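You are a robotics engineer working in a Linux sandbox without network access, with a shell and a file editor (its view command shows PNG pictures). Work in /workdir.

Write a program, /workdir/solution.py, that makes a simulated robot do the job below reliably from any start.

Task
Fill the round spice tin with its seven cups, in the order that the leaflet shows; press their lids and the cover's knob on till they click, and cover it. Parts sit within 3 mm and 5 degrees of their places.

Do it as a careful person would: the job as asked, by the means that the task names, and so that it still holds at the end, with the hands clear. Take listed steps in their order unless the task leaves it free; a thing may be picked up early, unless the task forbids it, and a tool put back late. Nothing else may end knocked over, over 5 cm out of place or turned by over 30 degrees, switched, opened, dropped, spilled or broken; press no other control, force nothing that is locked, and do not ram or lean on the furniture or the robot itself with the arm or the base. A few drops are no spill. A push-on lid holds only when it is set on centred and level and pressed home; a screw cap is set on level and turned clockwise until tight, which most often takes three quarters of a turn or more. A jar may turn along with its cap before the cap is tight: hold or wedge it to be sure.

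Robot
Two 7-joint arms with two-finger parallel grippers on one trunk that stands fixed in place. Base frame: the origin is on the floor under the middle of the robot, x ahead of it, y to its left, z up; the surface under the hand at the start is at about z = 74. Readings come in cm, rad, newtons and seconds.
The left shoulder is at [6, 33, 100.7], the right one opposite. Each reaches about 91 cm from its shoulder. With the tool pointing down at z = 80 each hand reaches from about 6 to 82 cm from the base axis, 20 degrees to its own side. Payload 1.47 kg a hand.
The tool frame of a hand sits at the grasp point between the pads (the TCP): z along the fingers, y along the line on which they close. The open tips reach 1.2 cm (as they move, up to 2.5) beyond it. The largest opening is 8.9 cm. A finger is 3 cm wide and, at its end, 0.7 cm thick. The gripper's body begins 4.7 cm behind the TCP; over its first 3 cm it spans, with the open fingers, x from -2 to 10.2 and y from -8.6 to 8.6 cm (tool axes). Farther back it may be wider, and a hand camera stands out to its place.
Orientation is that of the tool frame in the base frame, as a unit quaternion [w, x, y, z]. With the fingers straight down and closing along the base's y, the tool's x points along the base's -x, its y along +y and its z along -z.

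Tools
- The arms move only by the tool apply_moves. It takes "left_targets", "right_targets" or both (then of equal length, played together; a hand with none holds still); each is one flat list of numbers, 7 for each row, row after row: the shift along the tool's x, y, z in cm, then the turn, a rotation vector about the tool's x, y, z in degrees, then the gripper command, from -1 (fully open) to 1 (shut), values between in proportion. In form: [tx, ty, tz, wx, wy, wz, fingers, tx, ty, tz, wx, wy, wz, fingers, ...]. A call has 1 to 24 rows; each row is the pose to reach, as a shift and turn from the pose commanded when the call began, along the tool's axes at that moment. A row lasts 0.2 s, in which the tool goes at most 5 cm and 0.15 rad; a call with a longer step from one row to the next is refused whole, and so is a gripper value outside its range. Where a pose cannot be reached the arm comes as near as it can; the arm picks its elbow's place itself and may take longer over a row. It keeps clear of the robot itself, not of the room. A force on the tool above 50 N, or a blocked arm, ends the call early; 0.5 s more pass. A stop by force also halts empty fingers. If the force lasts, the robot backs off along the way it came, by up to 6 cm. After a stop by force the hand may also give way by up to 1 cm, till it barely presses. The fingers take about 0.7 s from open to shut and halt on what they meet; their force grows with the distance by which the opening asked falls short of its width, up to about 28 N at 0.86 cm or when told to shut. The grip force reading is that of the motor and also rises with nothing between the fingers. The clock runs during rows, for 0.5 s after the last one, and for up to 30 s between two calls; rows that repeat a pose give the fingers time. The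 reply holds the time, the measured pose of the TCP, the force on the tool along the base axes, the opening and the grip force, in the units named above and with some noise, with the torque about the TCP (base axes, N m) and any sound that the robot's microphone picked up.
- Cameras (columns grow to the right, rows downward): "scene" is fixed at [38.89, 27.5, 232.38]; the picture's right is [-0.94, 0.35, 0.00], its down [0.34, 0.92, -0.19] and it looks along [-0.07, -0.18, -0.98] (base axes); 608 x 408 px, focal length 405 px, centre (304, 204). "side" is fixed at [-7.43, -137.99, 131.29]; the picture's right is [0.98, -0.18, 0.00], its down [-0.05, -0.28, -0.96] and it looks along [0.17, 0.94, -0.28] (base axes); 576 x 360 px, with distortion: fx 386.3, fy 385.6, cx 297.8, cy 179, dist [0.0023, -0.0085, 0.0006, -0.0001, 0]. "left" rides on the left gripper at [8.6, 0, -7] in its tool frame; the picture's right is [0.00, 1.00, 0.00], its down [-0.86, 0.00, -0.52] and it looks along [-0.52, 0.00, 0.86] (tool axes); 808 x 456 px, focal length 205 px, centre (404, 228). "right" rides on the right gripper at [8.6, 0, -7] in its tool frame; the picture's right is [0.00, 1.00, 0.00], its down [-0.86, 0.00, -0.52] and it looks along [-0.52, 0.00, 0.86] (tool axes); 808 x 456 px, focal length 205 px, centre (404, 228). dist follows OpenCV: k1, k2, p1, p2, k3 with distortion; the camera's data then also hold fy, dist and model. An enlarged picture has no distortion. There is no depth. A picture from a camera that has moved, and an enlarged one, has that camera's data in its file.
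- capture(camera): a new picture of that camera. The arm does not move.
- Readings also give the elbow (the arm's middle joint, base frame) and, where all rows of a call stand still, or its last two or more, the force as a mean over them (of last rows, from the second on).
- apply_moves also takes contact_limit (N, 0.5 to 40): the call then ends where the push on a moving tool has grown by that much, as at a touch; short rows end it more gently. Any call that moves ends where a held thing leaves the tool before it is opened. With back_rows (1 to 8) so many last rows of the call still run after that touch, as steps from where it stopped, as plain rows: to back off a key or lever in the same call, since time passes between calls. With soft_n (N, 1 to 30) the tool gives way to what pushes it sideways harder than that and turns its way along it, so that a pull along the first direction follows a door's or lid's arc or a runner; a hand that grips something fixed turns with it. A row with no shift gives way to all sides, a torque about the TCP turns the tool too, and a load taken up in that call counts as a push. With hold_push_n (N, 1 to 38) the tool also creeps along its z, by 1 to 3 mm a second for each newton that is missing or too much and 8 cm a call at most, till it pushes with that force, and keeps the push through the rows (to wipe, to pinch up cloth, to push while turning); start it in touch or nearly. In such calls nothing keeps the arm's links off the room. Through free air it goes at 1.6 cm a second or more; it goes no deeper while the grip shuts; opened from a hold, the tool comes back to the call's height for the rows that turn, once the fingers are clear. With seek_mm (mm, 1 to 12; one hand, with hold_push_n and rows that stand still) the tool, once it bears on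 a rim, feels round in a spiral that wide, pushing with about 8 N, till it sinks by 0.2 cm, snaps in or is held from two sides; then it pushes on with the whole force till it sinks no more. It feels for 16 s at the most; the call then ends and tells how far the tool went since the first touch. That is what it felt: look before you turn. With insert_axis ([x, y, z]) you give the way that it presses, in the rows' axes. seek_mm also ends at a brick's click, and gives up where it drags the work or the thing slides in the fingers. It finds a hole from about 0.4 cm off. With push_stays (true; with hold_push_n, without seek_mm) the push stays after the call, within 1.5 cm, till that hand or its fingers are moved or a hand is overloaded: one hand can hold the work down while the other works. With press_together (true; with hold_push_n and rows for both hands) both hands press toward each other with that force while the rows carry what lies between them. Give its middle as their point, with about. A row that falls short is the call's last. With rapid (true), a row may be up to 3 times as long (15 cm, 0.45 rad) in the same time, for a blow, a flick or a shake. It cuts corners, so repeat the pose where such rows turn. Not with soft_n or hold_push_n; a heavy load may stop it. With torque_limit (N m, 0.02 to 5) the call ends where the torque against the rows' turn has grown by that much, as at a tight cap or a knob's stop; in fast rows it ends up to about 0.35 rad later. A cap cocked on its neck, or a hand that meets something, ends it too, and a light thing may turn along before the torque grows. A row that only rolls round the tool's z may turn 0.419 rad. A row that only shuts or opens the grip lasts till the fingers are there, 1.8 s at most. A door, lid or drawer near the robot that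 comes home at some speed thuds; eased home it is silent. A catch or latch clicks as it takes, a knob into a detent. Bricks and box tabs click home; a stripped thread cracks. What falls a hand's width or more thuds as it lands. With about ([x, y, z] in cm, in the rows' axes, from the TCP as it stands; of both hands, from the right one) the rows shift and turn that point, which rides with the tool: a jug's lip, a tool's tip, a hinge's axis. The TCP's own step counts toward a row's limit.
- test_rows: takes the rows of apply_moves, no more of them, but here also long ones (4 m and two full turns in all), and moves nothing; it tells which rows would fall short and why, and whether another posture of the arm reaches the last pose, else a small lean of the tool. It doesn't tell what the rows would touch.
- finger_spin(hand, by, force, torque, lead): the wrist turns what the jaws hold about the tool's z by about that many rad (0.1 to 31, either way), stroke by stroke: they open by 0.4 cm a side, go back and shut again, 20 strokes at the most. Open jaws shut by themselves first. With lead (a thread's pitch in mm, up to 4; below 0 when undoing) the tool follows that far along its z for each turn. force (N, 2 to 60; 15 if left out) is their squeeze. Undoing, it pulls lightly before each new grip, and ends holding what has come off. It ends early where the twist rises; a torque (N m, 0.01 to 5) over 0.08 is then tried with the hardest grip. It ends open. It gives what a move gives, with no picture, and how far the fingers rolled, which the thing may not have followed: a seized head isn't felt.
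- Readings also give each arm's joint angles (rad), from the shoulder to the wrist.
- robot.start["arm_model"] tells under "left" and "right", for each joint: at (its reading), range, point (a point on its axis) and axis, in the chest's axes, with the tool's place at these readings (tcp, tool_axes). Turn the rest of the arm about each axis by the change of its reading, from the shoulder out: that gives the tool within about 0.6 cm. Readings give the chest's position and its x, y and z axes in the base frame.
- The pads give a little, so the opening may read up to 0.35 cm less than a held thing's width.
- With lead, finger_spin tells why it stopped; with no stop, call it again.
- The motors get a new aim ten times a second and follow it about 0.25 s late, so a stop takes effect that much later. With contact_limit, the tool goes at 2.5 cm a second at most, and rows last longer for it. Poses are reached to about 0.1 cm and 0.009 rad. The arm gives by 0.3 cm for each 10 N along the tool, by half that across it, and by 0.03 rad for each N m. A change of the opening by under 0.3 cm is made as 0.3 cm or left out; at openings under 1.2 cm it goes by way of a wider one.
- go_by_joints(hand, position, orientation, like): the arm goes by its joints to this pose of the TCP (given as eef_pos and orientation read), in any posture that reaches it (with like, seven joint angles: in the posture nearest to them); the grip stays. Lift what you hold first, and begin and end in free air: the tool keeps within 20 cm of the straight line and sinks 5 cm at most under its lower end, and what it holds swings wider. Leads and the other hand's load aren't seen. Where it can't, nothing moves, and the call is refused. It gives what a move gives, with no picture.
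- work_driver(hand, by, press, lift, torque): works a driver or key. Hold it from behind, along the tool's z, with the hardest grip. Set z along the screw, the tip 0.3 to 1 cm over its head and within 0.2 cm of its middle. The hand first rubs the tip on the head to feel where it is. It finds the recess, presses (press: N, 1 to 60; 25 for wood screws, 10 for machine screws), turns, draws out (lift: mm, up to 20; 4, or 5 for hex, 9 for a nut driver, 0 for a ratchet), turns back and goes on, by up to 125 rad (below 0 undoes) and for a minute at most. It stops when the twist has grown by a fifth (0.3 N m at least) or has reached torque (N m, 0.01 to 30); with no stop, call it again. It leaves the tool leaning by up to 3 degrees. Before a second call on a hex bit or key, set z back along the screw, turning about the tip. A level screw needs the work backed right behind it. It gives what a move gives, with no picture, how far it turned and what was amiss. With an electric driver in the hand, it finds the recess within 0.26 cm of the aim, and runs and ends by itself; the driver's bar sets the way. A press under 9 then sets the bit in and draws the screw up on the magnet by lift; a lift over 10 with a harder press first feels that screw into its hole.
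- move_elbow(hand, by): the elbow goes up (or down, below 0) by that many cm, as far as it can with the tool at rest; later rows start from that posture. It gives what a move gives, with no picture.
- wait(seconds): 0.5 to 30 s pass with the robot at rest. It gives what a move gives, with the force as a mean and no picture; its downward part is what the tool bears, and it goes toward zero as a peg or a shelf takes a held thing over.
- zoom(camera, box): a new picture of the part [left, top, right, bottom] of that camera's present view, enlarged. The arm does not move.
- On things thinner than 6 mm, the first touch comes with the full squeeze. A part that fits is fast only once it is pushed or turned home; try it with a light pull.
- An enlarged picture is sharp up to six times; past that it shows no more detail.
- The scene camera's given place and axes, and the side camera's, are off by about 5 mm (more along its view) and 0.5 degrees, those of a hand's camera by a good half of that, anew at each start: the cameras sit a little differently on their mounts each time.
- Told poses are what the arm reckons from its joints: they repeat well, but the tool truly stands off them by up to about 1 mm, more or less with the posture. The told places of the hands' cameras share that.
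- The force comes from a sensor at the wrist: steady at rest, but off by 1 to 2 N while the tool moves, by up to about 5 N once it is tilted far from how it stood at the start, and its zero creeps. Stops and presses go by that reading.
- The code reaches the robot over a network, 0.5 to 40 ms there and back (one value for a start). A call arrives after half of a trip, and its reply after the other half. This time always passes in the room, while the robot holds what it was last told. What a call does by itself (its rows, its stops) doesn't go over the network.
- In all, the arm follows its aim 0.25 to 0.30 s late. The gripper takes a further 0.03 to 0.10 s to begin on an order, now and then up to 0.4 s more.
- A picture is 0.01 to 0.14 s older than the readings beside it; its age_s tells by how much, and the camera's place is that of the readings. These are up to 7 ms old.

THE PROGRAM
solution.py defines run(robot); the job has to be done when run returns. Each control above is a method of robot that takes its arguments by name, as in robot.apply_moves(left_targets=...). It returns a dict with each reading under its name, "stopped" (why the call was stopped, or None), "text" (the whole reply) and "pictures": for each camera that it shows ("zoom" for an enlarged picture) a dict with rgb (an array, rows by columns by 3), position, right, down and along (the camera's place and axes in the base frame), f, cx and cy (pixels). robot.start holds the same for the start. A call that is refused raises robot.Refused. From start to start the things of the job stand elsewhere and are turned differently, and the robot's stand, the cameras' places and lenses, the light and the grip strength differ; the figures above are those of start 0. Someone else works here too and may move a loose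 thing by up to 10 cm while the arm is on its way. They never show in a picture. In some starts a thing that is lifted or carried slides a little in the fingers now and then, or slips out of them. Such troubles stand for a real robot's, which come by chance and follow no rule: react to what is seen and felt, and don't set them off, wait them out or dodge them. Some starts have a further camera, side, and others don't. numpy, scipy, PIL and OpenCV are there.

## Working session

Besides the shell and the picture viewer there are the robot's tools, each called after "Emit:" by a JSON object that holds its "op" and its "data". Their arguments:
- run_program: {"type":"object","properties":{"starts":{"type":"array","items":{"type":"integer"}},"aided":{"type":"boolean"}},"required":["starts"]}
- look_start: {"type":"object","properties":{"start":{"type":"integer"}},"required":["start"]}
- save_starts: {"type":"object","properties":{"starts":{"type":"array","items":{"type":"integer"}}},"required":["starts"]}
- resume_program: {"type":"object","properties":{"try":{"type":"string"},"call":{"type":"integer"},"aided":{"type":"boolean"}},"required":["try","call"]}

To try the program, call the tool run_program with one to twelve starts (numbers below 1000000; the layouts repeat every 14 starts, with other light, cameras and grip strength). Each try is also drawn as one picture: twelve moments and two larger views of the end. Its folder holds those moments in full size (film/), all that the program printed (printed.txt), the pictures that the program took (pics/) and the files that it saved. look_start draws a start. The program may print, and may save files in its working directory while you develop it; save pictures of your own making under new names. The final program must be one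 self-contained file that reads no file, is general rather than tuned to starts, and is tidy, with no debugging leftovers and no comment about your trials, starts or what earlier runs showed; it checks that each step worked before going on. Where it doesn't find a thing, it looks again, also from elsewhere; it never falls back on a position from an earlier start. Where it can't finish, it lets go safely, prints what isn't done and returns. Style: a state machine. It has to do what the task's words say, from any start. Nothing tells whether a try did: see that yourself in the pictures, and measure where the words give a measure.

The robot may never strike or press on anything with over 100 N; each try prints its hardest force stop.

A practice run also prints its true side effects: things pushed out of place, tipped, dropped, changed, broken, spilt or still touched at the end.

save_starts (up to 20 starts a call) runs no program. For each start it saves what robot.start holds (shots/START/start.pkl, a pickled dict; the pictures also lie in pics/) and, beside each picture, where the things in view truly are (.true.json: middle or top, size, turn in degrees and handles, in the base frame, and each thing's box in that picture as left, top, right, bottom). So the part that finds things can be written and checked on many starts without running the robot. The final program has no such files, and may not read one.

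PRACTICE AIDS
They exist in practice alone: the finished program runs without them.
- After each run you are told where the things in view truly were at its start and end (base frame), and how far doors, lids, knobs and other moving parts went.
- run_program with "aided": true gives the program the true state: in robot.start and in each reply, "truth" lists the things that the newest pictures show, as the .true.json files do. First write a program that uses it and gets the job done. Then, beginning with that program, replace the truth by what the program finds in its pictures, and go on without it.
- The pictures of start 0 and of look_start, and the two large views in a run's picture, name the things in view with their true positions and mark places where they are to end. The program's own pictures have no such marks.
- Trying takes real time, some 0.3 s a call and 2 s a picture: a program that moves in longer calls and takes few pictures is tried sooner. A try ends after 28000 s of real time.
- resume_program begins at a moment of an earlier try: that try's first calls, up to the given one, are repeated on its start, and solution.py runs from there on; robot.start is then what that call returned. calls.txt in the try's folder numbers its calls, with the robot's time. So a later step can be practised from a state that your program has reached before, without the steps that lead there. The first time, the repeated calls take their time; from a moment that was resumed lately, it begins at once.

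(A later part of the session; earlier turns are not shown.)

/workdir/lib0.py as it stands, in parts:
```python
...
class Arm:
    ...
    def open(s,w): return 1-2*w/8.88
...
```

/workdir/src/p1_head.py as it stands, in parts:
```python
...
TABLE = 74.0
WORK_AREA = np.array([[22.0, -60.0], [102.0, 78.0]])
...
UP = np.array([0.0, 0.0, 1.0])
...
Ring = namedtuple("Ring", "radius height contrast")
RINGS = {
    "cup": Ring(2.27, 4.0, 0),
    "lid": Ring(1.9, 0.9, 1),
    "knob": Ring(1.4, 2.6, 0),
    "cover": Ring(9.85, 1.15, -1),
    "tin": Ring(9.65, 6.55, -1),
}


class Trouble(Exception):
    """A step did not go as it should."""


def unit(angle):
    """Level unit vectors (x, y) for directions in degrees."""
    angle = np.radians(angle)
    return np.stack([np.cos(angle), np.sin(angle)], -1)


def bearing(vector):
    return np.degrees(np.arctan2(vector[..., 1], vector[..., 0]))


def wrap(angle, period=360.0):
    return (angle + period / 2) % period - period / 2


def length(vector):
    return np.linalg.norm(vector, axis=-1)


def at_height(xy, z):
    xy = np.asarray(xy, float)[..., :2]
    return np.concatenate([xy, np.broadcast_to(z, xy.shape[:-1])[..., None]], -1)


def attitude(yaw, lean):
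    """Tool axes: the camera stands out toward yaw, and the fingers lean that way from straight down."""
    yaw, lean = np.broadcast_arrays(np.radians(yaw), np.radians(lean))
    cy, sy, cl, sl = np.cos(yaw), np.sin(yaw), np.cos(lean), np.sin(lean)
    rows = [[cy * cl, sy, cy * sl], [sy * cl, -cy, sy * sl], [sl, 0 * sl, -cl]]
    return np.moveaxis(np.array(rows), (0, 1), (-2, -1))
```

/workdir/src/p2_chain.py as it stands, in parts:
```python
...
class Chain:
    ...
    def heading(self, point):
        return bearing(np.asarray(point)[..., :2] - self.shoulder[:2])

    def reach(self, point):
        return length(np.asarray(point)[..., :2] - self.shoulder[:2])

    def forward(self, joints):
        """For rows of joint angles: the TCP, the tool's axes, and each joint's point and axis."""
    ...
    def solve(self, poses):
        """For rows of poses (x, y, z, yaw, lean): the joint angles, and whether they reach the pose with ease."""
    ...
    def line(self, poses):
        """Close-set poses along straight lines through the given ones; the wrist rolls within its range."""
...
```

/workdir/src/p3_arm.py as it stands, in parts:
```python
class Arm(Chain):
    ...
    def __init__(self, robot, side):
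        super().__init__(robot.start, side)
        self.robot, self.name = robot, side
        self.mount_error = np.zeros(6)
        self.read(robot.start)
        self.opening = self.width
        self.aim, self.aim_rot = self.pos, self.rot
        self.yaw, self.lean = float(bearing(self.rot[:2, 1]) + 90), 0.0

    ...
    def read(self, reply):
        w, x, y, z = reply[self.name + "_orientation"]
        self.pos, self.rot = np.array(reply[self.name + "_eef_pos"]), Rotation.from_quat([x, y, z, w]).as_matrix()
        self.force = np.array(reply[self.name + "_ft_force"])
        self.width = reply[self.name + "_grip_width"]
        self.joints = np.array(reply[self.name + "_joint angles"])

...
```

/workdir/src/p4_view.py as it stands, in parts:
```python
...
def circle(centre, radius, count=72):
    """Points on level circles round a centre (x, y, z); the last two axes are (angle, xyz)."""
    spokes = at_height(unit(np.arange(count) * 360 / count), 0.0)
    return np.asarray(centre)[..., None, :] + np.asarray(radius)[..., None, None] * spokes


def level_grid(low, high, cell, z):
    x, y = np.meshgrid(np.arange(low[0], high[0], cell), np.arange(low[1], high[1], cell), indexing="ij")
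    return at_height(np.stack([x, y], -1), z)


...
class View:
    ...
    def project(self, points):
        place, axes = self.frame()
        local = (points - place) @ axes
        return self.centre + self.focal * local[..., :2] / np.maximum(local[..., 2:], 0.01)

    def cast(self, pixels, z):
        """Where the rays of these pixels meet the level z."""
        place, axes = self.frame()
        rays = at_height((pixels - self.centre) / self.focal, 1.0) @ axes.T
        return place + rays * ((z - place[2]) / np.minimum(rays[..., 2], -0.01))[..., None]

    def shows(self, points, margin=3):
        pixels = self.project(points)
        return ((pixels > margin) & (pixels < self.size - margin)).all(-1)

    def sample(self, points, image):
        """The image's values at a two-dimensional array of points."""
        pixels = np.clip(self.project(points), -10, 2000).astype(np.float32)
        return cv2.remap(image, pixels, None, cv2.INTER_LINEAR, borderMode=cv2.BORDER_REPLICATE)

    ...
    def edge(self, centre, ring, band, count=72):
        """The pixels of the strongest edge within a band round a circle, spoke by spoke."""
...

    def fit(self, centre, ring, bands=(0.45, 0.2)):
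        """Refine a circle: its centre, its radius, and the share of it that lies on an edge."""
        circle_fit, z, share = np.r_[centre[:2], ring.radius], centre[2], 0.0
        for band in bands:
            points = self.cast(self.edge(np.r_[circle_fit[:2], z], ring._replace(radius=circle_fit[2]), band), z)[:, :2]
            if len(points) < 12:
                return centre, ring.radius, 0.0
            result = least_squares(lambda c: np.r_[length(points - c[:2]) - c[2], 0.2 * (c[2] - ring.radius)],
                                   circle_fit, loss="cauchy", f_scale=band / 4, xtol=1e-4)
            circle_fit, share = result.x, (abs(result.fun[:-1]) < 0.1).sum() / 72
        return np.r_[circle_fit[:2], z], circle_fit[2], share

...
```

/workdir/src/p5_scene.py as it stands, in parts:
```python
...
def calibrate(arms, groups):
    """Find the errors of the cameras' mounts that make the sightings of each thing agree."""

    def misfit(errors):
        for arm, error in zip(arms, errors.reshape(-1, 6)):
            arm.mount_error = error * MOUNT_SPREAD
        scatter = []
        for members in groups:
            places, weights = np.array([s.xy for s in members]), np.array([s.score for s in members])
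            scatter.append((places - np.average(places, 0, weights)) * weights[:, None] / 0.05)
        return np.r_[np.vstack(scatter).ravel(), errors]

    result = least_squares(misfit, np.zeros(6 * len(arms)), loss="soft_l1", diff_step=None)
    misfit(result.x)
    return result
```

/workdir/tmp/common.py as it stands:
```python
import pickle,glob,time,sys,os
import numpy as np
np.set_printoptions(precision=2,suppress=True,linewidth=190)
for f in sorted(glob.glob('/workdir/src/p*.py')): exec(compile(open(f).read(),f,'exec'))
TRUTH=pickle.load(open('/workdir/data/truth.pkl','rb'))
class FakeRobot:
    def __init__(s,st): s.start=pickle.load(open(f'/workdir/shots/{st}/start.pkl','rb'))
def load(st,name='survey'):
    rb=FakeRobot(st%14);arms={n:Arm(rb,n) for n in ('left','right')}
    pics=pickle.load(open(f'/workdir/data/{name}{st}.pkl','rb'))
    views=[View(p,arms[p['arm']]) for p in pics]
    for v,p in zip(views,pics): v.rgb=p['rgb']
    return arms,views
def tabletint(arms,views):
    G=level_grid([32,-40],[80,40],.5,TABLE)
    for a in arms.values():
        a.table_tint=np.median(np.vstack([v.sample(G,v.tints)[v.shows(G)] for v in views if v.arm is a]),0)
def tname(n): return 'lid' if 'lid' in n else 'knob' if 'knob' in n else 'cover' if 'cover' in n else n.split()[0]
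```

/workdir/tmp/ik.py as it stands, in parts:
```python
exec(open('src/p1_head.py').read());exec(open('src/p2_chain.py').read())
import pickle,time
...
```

```bash
cd /workdir; python - <<'EOF'
s=open('src/p1_head.py').read()
s=s.replace('''    "cup": Ring(2.27, 4.0, 0),
    "lid": Ring(1.9, 0.9, 1),''','''    "cup": Ring(2.27, 3.92, 0),
    "lid": Ring(1.9, 0.95, 1),''')
s=s.replace('''    "tin": Ring(9.65, 6.55, -1),
}
''','''    "tin": Ring(9.65, 6.55, -1),
}
WELL = Ring(2.5, 2.1, 0)
WELL_PITCH = 6.18

# The leaflet: turmeric goes in the middle, then the others go round it clockwise from the back left.
# Each has the bearing of its well from the middle of the tin.
LEAFLET = {"turmeric": None, "mustard": 30, "urad": -30, "chilli": -90, "cumin": -150, "cardamom": 150, "masoor": 90}

# Each kind as upright cylinders (radius, top).
BODIES = {
    "cup": [(2.3, 4.0)],
    "lid": [(2.55, 0.95), (0.65, 2.0)],
    "knob": [(1.4, 2.7)],
    "cover": [(10.1, 1.35), (0.4, 2.3)],
    "tin": [(9.65, 2.1)],
}

# How each kind is held: its width there, the room added for the open fingers, the height that no corner of a
# finger may pass, and the lowest and highest that the finger tips may be at its axis. Heights are over its foot.
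Hold = namedtuple("Hold", "width room floor low high")
HOLDS = {
    "cup": Hold(4.6, 1.1, 1.5, 2.5, 2.6),
    "lid": Hold(1.3, 1.4, 1.05, 1.05, 1.3),
    "knob": Hold(2.8, 1.4, 0.4, 0.9, 1.3),
    "cover": Hold(2.8, 1.4, 1.75, 2.0, 2.6),
}

# How each kind goes on what takes it: the heights of its foot, over the other's, where it begins to enter
# and where it is home, and whether it clicks.
Fit = namedtuple("Fit", "entry home clicks")
FITS = {
    "cup": Fit(2.1, 0.4, False),
    "lid": Fit(4.0, 3.3, True),
    "knob": Fit(2.3, 1.35, True),
    "cover": Fit(6.55, 5.5, False),
}
CARRY_HEIGHT = TABLE + 12.5
RELEASE_ROOM = 0.6
''')
open('src/p1_head.py','w').write(s)

s=open('src/p5_scene.py').read()
s=s.replace(", diff_step=None","")
s+='''
@dataclass(eq=False)
class Thing:
    kind: str
    name: str
    foot: np.ndarray        # the middle of its underside
    base: "Thing" = None    # what it has been set on or in

    @property
    def xy(self):
        return self.foot[:2]


class Scene:
    """The things of the job, and a height map of everything else."""

    CELL = 0.4
    LEVELS = np.array([0, 1.5, 3, 4.5, 6, 7.5, 9, 10.5, 12, 14, 17])

    def __init__(self, things, views):
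        self.things = things
        self.tin, self.cover = self.named("tin"), self.named("cover")
        self.tin_yaw = 0.0
        grid = level_grid(*WORK_AREA, self.CELL, TABLE)
        free = np.zeros((len(self.LEVELS), *grid.shape[:2]), bool)
        for view in views:
            mask = self.open_table(view)
            for level, height in enumerate(self.LEVELS):
                points = grid + height * UP
                free[level] |= (view.sample(points, mask) > 200) & view.shows(points)
        bare = cv2.morphologyEx(np.uint8(free[0]), cv2.MORPH_CLOSE, np.ones((3, 3)))
        self.bare = self.CELL * cv2.distanceTransform(bare, cv2.DIST_L2, 5)
        before_table = np.cumsum(self.bare > 2, 0) == 0
        free[0] = (bare > 0) | before_table & (grid[..., 0] < 38) & (abs(grid[..., 1]) < 42)
        self.room = np.array([self.CELL * cv2.distanceTransform(np.uint8(layer), cv2.DIST_L2, 5) - self.CELL
                              for layer in np.logical_or.accumulate(free)])

    def named(self, name):
        return next(thing for thing in self.things if thing.name == name)

    def carried_by(self, base):
        return [thing for thing in self.things if thing.base is base]

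    def open_table(self, view):
        """A mask of the picture: where it shows bare table or a thing of the job."""
        tints = cv2.GaussianBlur(view.tints, (0, 0), 1.2) - view.arm.table_tint
        table = (length(tints[..., 1:]) < 0.06) & (tints[..., 0] < 0.5) & (tints[..., 0] > -1.1)
        mask = cv2.morphologyEx(np.uint8(table) * 255, cv2.MORPH_OPEN, np.ones((5, 5)))
        for thing in self.things:
            radius, top = BODIES[thing.kind][0][0] + 0.8, max(RINGS[thing.kind].height, BODIES[thing.kind][0][1])
            outline = circle(thing.foot + np.outer([0, top], UP), radius, 24).reshape(-1, 3)
            if view.shows(outline, -60).any():
                cv2.fillConvexPoly(mask, cv2.convexHull(np.int32(np.clip(view.project(outline), -5000, 5000))), 255)
        return mask

    def cells(self, points):
        index = np.int32((points[..., :2] - WORK_AREA[0]) / self.CELL + 0.5)
        return tuple(np.moveaxis(np.clip(index, 0, np.array(self.bare.shape) - 1), -1, 0))

    def clearance(self, points, radii, ignore=()):
        """For each set of balls (the last axis but one), the gap to the nearest obstacle."""
        z = points[..., 2] - radii
        level = np.maximum(np.searchsorted(self.LEVELS, z - TABLE - 0.3) - 1, 0)
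        gap = self.room[(level, *self.cells(points))] - radii
        for thing in self.things:
            if thing in ignore:
                continue
            out, over = length(points[..., :2] - thing.xy), points[..., 2] - thing.foot[2]
            faces = [(out - radius, over - top) for radius, top in BODIES[thing.kind]]
            if thing.kind == "tin":
                faces.append((abs(out - RINGS["tin"].radius + 0.1) - 0.1, over - RINGS["tin"].height))
            for beside, above in faces:
                apart = np.hypot(np.maximum(beside, 0), np.maximum(above, 0)) + np.minimum(np.maximum(beside, above), 0)
                gap = np.minimum(gap, apart - radii)
        return gap.min(-1)

    def well(self, spice, xy=None, yaw=None):
        xy, yaw = self.tin.xy if xy is None else xy, self.tin_yaw if yaw is None else yaw
        return xy if LEAFLET[spice] is None else xy + WELL_PITCH * unit(yaw + LEAFLET[spice])

    def seat(self, thing, base):
        """Where a thing's foot is when it is home on its base."""
        return np.r_[self.well(thing.name) if thing.kind == "cup" else base.xy, base.foot[2] + FITS[thing.kind].home]

    def shift(self, thing, xy):
        """Note a thing's new place; what it carries goes with it."""
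        thing.foot = at_height(xy, thing.foot[2])
        for part in self.carried_by(thing):
            self.shift(part, self.seat(part, thing))

    def tin_circles(self):
        """For each spice, the circle that shows on top of its place: (spice, height, ring)."""
        for spice in LEAFLET:
            cup = self.named(spice)
            top = (self.carried_by(cup) or [cup])[0]
            ring = RINGS[top.kind] if cup.base else WELL
            yield spice, (top.foot[2] if cup.base else TABLE) + ring.height, ring

    def measure_tin(self, view, xy):
        """Find the tin's place and turn from its rim and its wells. Returns whether the picture bore them out."""
        rim, _, share = view.fit(at_height(xy, TABLE + RINGS["tin"].height), RINGS["tin"], (0.8, 0.3))
        if share < 0.3:
            return False
        circles, yaws = list(self.tin_circles()), self.tin_yaw + np.arange(-30, 30, 1.5)
        match = [sum(view.outline(at_height(self.well(spice, rim[:2], yaw), z), ring) for spice, z, ring in circles)
                 for yaw in yaws]
        yaw = yaws[np.argmax(match)]
        for band in (0.35, 0.25):
            edges = {spice: (view.cast(view.edge(at_height(self.well(spice, rim[:2], yaw), z), ring, band), z)[:, :2], ring)
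                     for spice, z, ring in circles}
            result = least_squares(lambda a: np.concatenate([length(points - self.well(spice, rim[:2], a[0])) - ring.radius
                                                             for spice, (points, ring) in edges.items()] + [[0.0]]),
                                   [yaw], loss="cauchy", f_scale=0.1)
            yaw = result.x[0]
        if (abs(result.fun) < 0.15).sum() < 80:
            return False
        self.tin_yaw = yaw
        self.shift(self.tin, rim)
        return True

'''
open('src/p5_scene.py','w').write(s)

s=open('src/p4_view.py').read()
s=s.replace('''    def fit(self, centre''','''    def outline(self, centre, ring):
        """How much of a circle lies on an edge that runs along it: 0 to 1."""
        points = circle(centre, ring.radius + np.array([-0.2, 0, 0.2]), 48)
        shades = self.sample(points, self.colour)
        across, along = length(np.diff(shades, axis=0)).max(0), length(shades[1] - np.roll(shades[1], 1, 0))
        return (across / (across + along + 0.15) * self.shows(points[1])).mean()

    def fit(self, centre''')
open('src/p4_view.py','w').write(s)
EOF
cat > src/p6_plan.py <<'EOF'

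# ---------------------------------------------------------------------------------------------
# Planning: which arm takes a thing, at what attitude, and along which way

LEANS = np.array([0, 6, 12, 18, 25, 32, 40, 48])
ROLLS = np.arange(-140, 141, 7)

Transfer = namedtuple("Transfer", "arm pick place spot")    # two poses; spot is set if it only goes part of the way


def finger_tip(opening):
    """How far the finger tips reach beyond the TCP; they swing on links."""
    return np.sqrt(5.5 ** 2 - (opening / 2 - 0.89) ** 2) - 3.0


def gripper_balls(opening):
    """The gripper as balls in the tool's frame: rows of (x, y, z, radius)."""
    half, tip = opening / 2, finger_tip(opening)
    pad = [(x, half + y, tip - z, 0) for x in (-1.5, -0.75, 0, 0.75, 1.5) for y in (0, 0.7) for z in np.arange(0, 4, 0.65)]
    rib = [(x, half + 1.3, tip - z, 0) for x in (-0.75, 0, 0.75) for z in np.arange(0.8, 4, 0.65)]
    knuckle = [(0, half + y, tip - z, r) for y, z, r in ((1.0, 4.8, 1.5), (2.1, 6.3, 1.9), (3.2, 7.8, 2.1))]
    half_hand = np.array(pad + rib + knuckle + [(0, 3, -7.2, 2.7), (-1, 2, -10.5, 4.2)])
    camera_and_wrist = [(8.6, 0, -7, 2.1), (5.5, 0, -7, 1.8), (0, 0, -16, 5.5), (0, 0, -23, 6)]
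    return np.vstack([half_hand, half_hand * [1, -1, 1, 1], camera_and_wrist])


def grasp_poses(kind, foot, yaw, lean):
    """The poses in which the gripper holds a thing whose foot is at this point."""
    hold = HOLDS[kind]
    yaw, lean = np.broadcast_arrays(np.atleast_1d(yaw), lean)
    slope = np.maximum(np.sin(np.radians(lean)), 1e-6)
    height = np.clip(hold.floor + 1.5 * slope, hold.low, hold.high)
    along_tip = np.minimum(0, (height - hold.floor) / slope - 1.5 + 1e-3)
    rot = attitude(yaw, lean)
    pos = foot + height[:, None] * UP - along_tip[:, None] * rot[..., 0] - finger_tip(hold.width) * rot[..., 2]
    return np.c_[pos, yaw, lean]


def raised(poses, foot):
    """The poses straight above these, at the height at which things are carried."""
    return poses + np.r_[0, 0, CARRY_HEIGHT - foot[2], 0, 0]


def lookout(poses, foot):
    """The raised poses, drawn back so that the camera sees past the fingers to what is below."""
    poses = raised(poses, foot)
    poses[..., :2] -= (1 + 0.13 * poses[..., 4:]) * unit(poses[..., 3])
    return poses


class Planner:
    def __init__(self, arms):
        self.arms, self.scene = arms, None

    def clearance(self, arm, poses, joints, opening, ignore=(), load=None):
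        """For each pose, the gap between the arm, with any load, and the nearest obstacle or the resting arm."""
        balls = gripper_balls(opening) if load is None else np.vstack([gripper_balls(opening), load])
        points = poses[:, None, :3] + balls[:, :3] @ attitude(poses[:, 3], poses[:, 4]).transpose(0, 2, 1)
        _, _, places, axes = arm.forward(joints)
        points = np.concatenate([points, places[:, [5]] + np.array([[-5], [5]]) * axes[:, [5]]], 1)
        radii = np.r_[balls[:, 3], 4.5, 4.5]
        other = next(a for a in self.arms if a is not arm)
        gap = (length(points[..., :2] - other.rest_pose[:2]) - radii).min(1) - 13
        return np.minimum(gap, self.scene.clearance(points, radii, ignore)) if self.scene else gap

    def stances(self, arm, thing, foot, opening):
        """For each lean, the best pose in which an arm holds a thing at a place, and its merit (-inf for none)."""
        lean, roll = (grid.ravel() for grid in np.meshgrid(LEANS, ROLLS, indexing="ij"))
        poses = grasp_poses(thing.kind, foot, arm.heading(foot) + roll, lean)
        merit = np.full(len(poses), -np.inf)
        tried = np.flatnonzero((arm.reach(poses) < 92) & (abs(roll) * lean < 2600))
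        ignore = [thing, *self.scene.carried_by(thing)]
        for stage, least in ((poses, 0.15), (lookout(poses, foot), 0.8), (raised(poses, foot), 0.8)):
            if len(tried):
                joints, reached = arm.solve(stage[tried])
                gap = self.clearance(arm, stage[tried], joints, opening, ignore)
                ease = -0.002 * abs(roll[tried]) - np.maximum(0.9 - joints[:, 3], 0) - np.maximum(0.3 - abs(joints[:, 5]), 0)
                if stage is poses:
                    merit[tried] = 2 * np.sqrt(np.clip(gap, 0, 1.5)) + ease
                good = reached & (gap > least)
                merit[tried[~good]], tried = -np.inf, tried[good]
        best = merit.reshape(len(LEANS), -1).argmax(1) + len(ROLLS) * np.arange(len(LEANS))
        return poses[best], merit[best] - 0.015 * LEANS

    def transfer(self, thing, goal):
        """How to take a thing to its goal; if no arm can do that in one go, to a spot on the way."""
        hold = HOLDS[thing.kind]
        picks = {arm: self.stances(arm, thing, thing.foot, hold.width + hold.room) for arm in self.arms}
        places = {arm: self.stances(arm, thing, goal, hold.width + RELEASE_ROOM) for arm in self.arms}
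        plan = self.best_pair(picks, places)
        if plan:
            return plan
        onward = {arm: np.isfinite(merit) for arm, (_, merit) in places.items()}
        for spot in self.spots(thing, {arm: np.isfinite(merit) for arm, (_, merit) in picks.items()}, onward)[:6]:
            plan = self.best_pair(picks, {arm: self.stances(arm, thing, spot, hold.width + hold.room) for arm in self.arms})
            if plan:
                return plan._replace(spot=spot)
        raise Trouble(f"no clear way to move the {thing.name}")

    def best_pair(self, picks, places):
        """The best pick and place by one arm. The lean is the same for both, so the thing stays upright."""
        merit, arm, lean = max(((picks[arm][1][i] + places[arm][1][i], arm, i) for arm in picks for i in range(len(LEANS))),
                               key=lambda option: option[0])
        return Transfer(arm, picks[arm][0][lean], places[arm][0][lean], None) if np.isfinite(merit) else None

    def spots(self, thing, picks, onward):
        """Free spots of the table for a thing, the best first, given the leans at which each arm can bring
        it and take it on."""
        radius = BODIES[thing.kind][0][0]
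        spots = level_grid([30, -40], [84, 60], 2.5, TABLE).reshape(-1, 3)
        room = np.minimum(self.scene.bare[self.scene.cells(spots)] - 2,
                          self.scene.clearance(spots[:, None] + 0.5 * UP, np.zeros(1), [thing])) - radius
        spots, room = spots[room > 1.2], room[room > 1.2]
        brought, taken = np.zeros((2, len(spots)), bool)
        for arm in self.arms:
            for lean, brings, takes in zip(LEANS, picks[arm], onward[arm]):
                if brings or takes:
                    poses = grasp_poses(thing.kind, spots, arm.heading(spots), lean)
                    reached = (arm.solve(raised(poses, spots[0]))[1] & (arm.reach(spots) > 34 + 0.6 * lean)
                               & (arm.side * spots[:, 1] > -12))
                    brought, taken = brought | reached & brings, taken | reached & takes
        stretch = np.max([arm.reach(spots) for arm in self.arms], 0)
        merit = 100 * taken + 5 * np.minimum(room, 4) - 0.5 * np.maximum(stretch, 55) - 0.1 * length(spots - thing.foot)
        return spots[brought][np.argsort(-merit[brought])]

    def route(self, arm, goal, ignore=(), load=None):
        """Close-set poses from where an arm is to a goal, clear of everything."""
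        ends = np.array([arm.pose, goal], float)
        for back, up in ((0, 0), (7, 0), (0, 8), (14, 3), (7, 12), (22, 12)):
            vias = ends + np.c_[-back * unit(arm.heading(ends)), [[up, 0, 0]] * 2]
            for corners in ([vias[0]], [vias[1]], vias) if back or up else ([],):
                poses = arm.line([ends[0], *corners, ends[1]])
                joints, reached = arm.solve(poses)
                gap = self.clearance(arm, poses, joints, arm.width, ignore, load)
                smooth = (abs(np.diff(joints, axis=0)) < 0.9).all()
                if smooth and reached[3:].all() and gap.min() > min(1.0, gap[0], gap[-1]) - 0.1:
                    return poses
        raise Trouble(f"no clear way for the {arm.name} arm")

EOF
python - <<'EOF'
s=open('/workdir/src/p3_arm.py').read()
s=s.replace('''        self.mount_error = np.zeros(6)
''','''        self.mount_error, self.table_tint = np.zeros(6), None
        self.rest_pose = np.array([28, 33 * self.side, 106, 0, 0])
''')
open('/workdir/src/p3_arm.py','w').write(s)
EOF
cat >> tmp/common.py <<'EOF'
def loadscene(st):
    arms,views=load(st);tabletint(arms,views[:10])
    for n,e in pickle.load(open(f'data/cal{st}.pkl','rb')).items(): arms[n].mount_error=e
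    things=[Thing(k,n,at_height(xy,TABLE)) for k,n,xy in pickle.load(open(f'data/things{st}.pkl','rb'))]
    return arms,views,Scene(things,views[:10])
def drawscene(sc):
    H=(sc.room<=0).sum(0);im=cv2.applyColorMap(np.uint8(H*23),cv2.COLORMAP_JET);im[H==0]=60;im[(H==0)&(sc.bare==0)]=110
    im=cv2.resize(im,None,fx=2,fy=2,interpolation=0)
    for t in sc.things:
        p=(t.xy-WORK_AREA[0])/sc.CELL*2;cv2.circle(im,(int(p[1]),int(p[0])),int(BODIES[t.kind][0][0]/sc.CELL*2),(255,255,255),1)
    return im[::-1,::-1].copy()
EOF
cat > tmp/d6.py <<'EOF'
exec(open('tmp/common.py').read())
ims=[]
for st in range(14):
    t=time.time();arms,views,sc=loadscene(st);t=time.time()-t
    out=[]
    for v in views[:10]:
        if v.shows(circle(at_height(sc.tin.xy,80.5),9.6)).all():
            sc.tin_yaw=0;ok=sc.measure_tin(v,sc.tin.xy);out.append((ok,round(sc.tin_yaw,1)))
    print(st,round(t,1),sc.tin.xy,out)
    ims.append(drawscene(sc))
cv2.imwrite('tmp/a.png',np.vstack([np.hstack(ims[i:i+3]) for i in (0,3,6,9)]))
EOF
python tmp/d6.py | sed 's/np.float64//g'
```

```text
0 1.2 [65.03  2.32] [(True, (-0.6)), (True, (-0.8)), (True, (-0.3)), (True, (-0.8))]
1 1.2 [67.47 -1.46] [(True, (-10.6)), (True, (-10.8)), (True, (-10.7)), (True, (-11.4))]
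2 1.2 [59.17  3.84] [(True, (0.4)), (True, (1.0))]
3 1.1 [58.53  6.67] [(True, (-0.3)), (True, (0.1))]
4 1.2 [63.94 13.25] [(True, (4.5)), (True, (4.4))]
5 1.1 [60.32 17.94] [(True, (-3.2)), (True, (-3.4))]
6 1.2 [61.89 31.59] [(True, (10.9)), (True, (10.8))]
7 1.4 [59.85  9.82] [(True, (0.1))]
8 1.4 [59.04 11.58] [(True, (2.1))]
9 1.2 [61.68 14.1 ] [(True, (-3.2)), (True, (-3.2))]
10 1.1 [63.21 18.09] [(True, (-3.2)), (True, (-3.5))]
11 1.1 [60.46  8.43] [(True, (-2.2))]
12 1.6 [63.97 10.22] [(True, (5.3)), (True, (5.4))]
13 1.6 [58.77 20.35] [(True, (1.3)), (True, (1.2)), (True, (1.3))]
```

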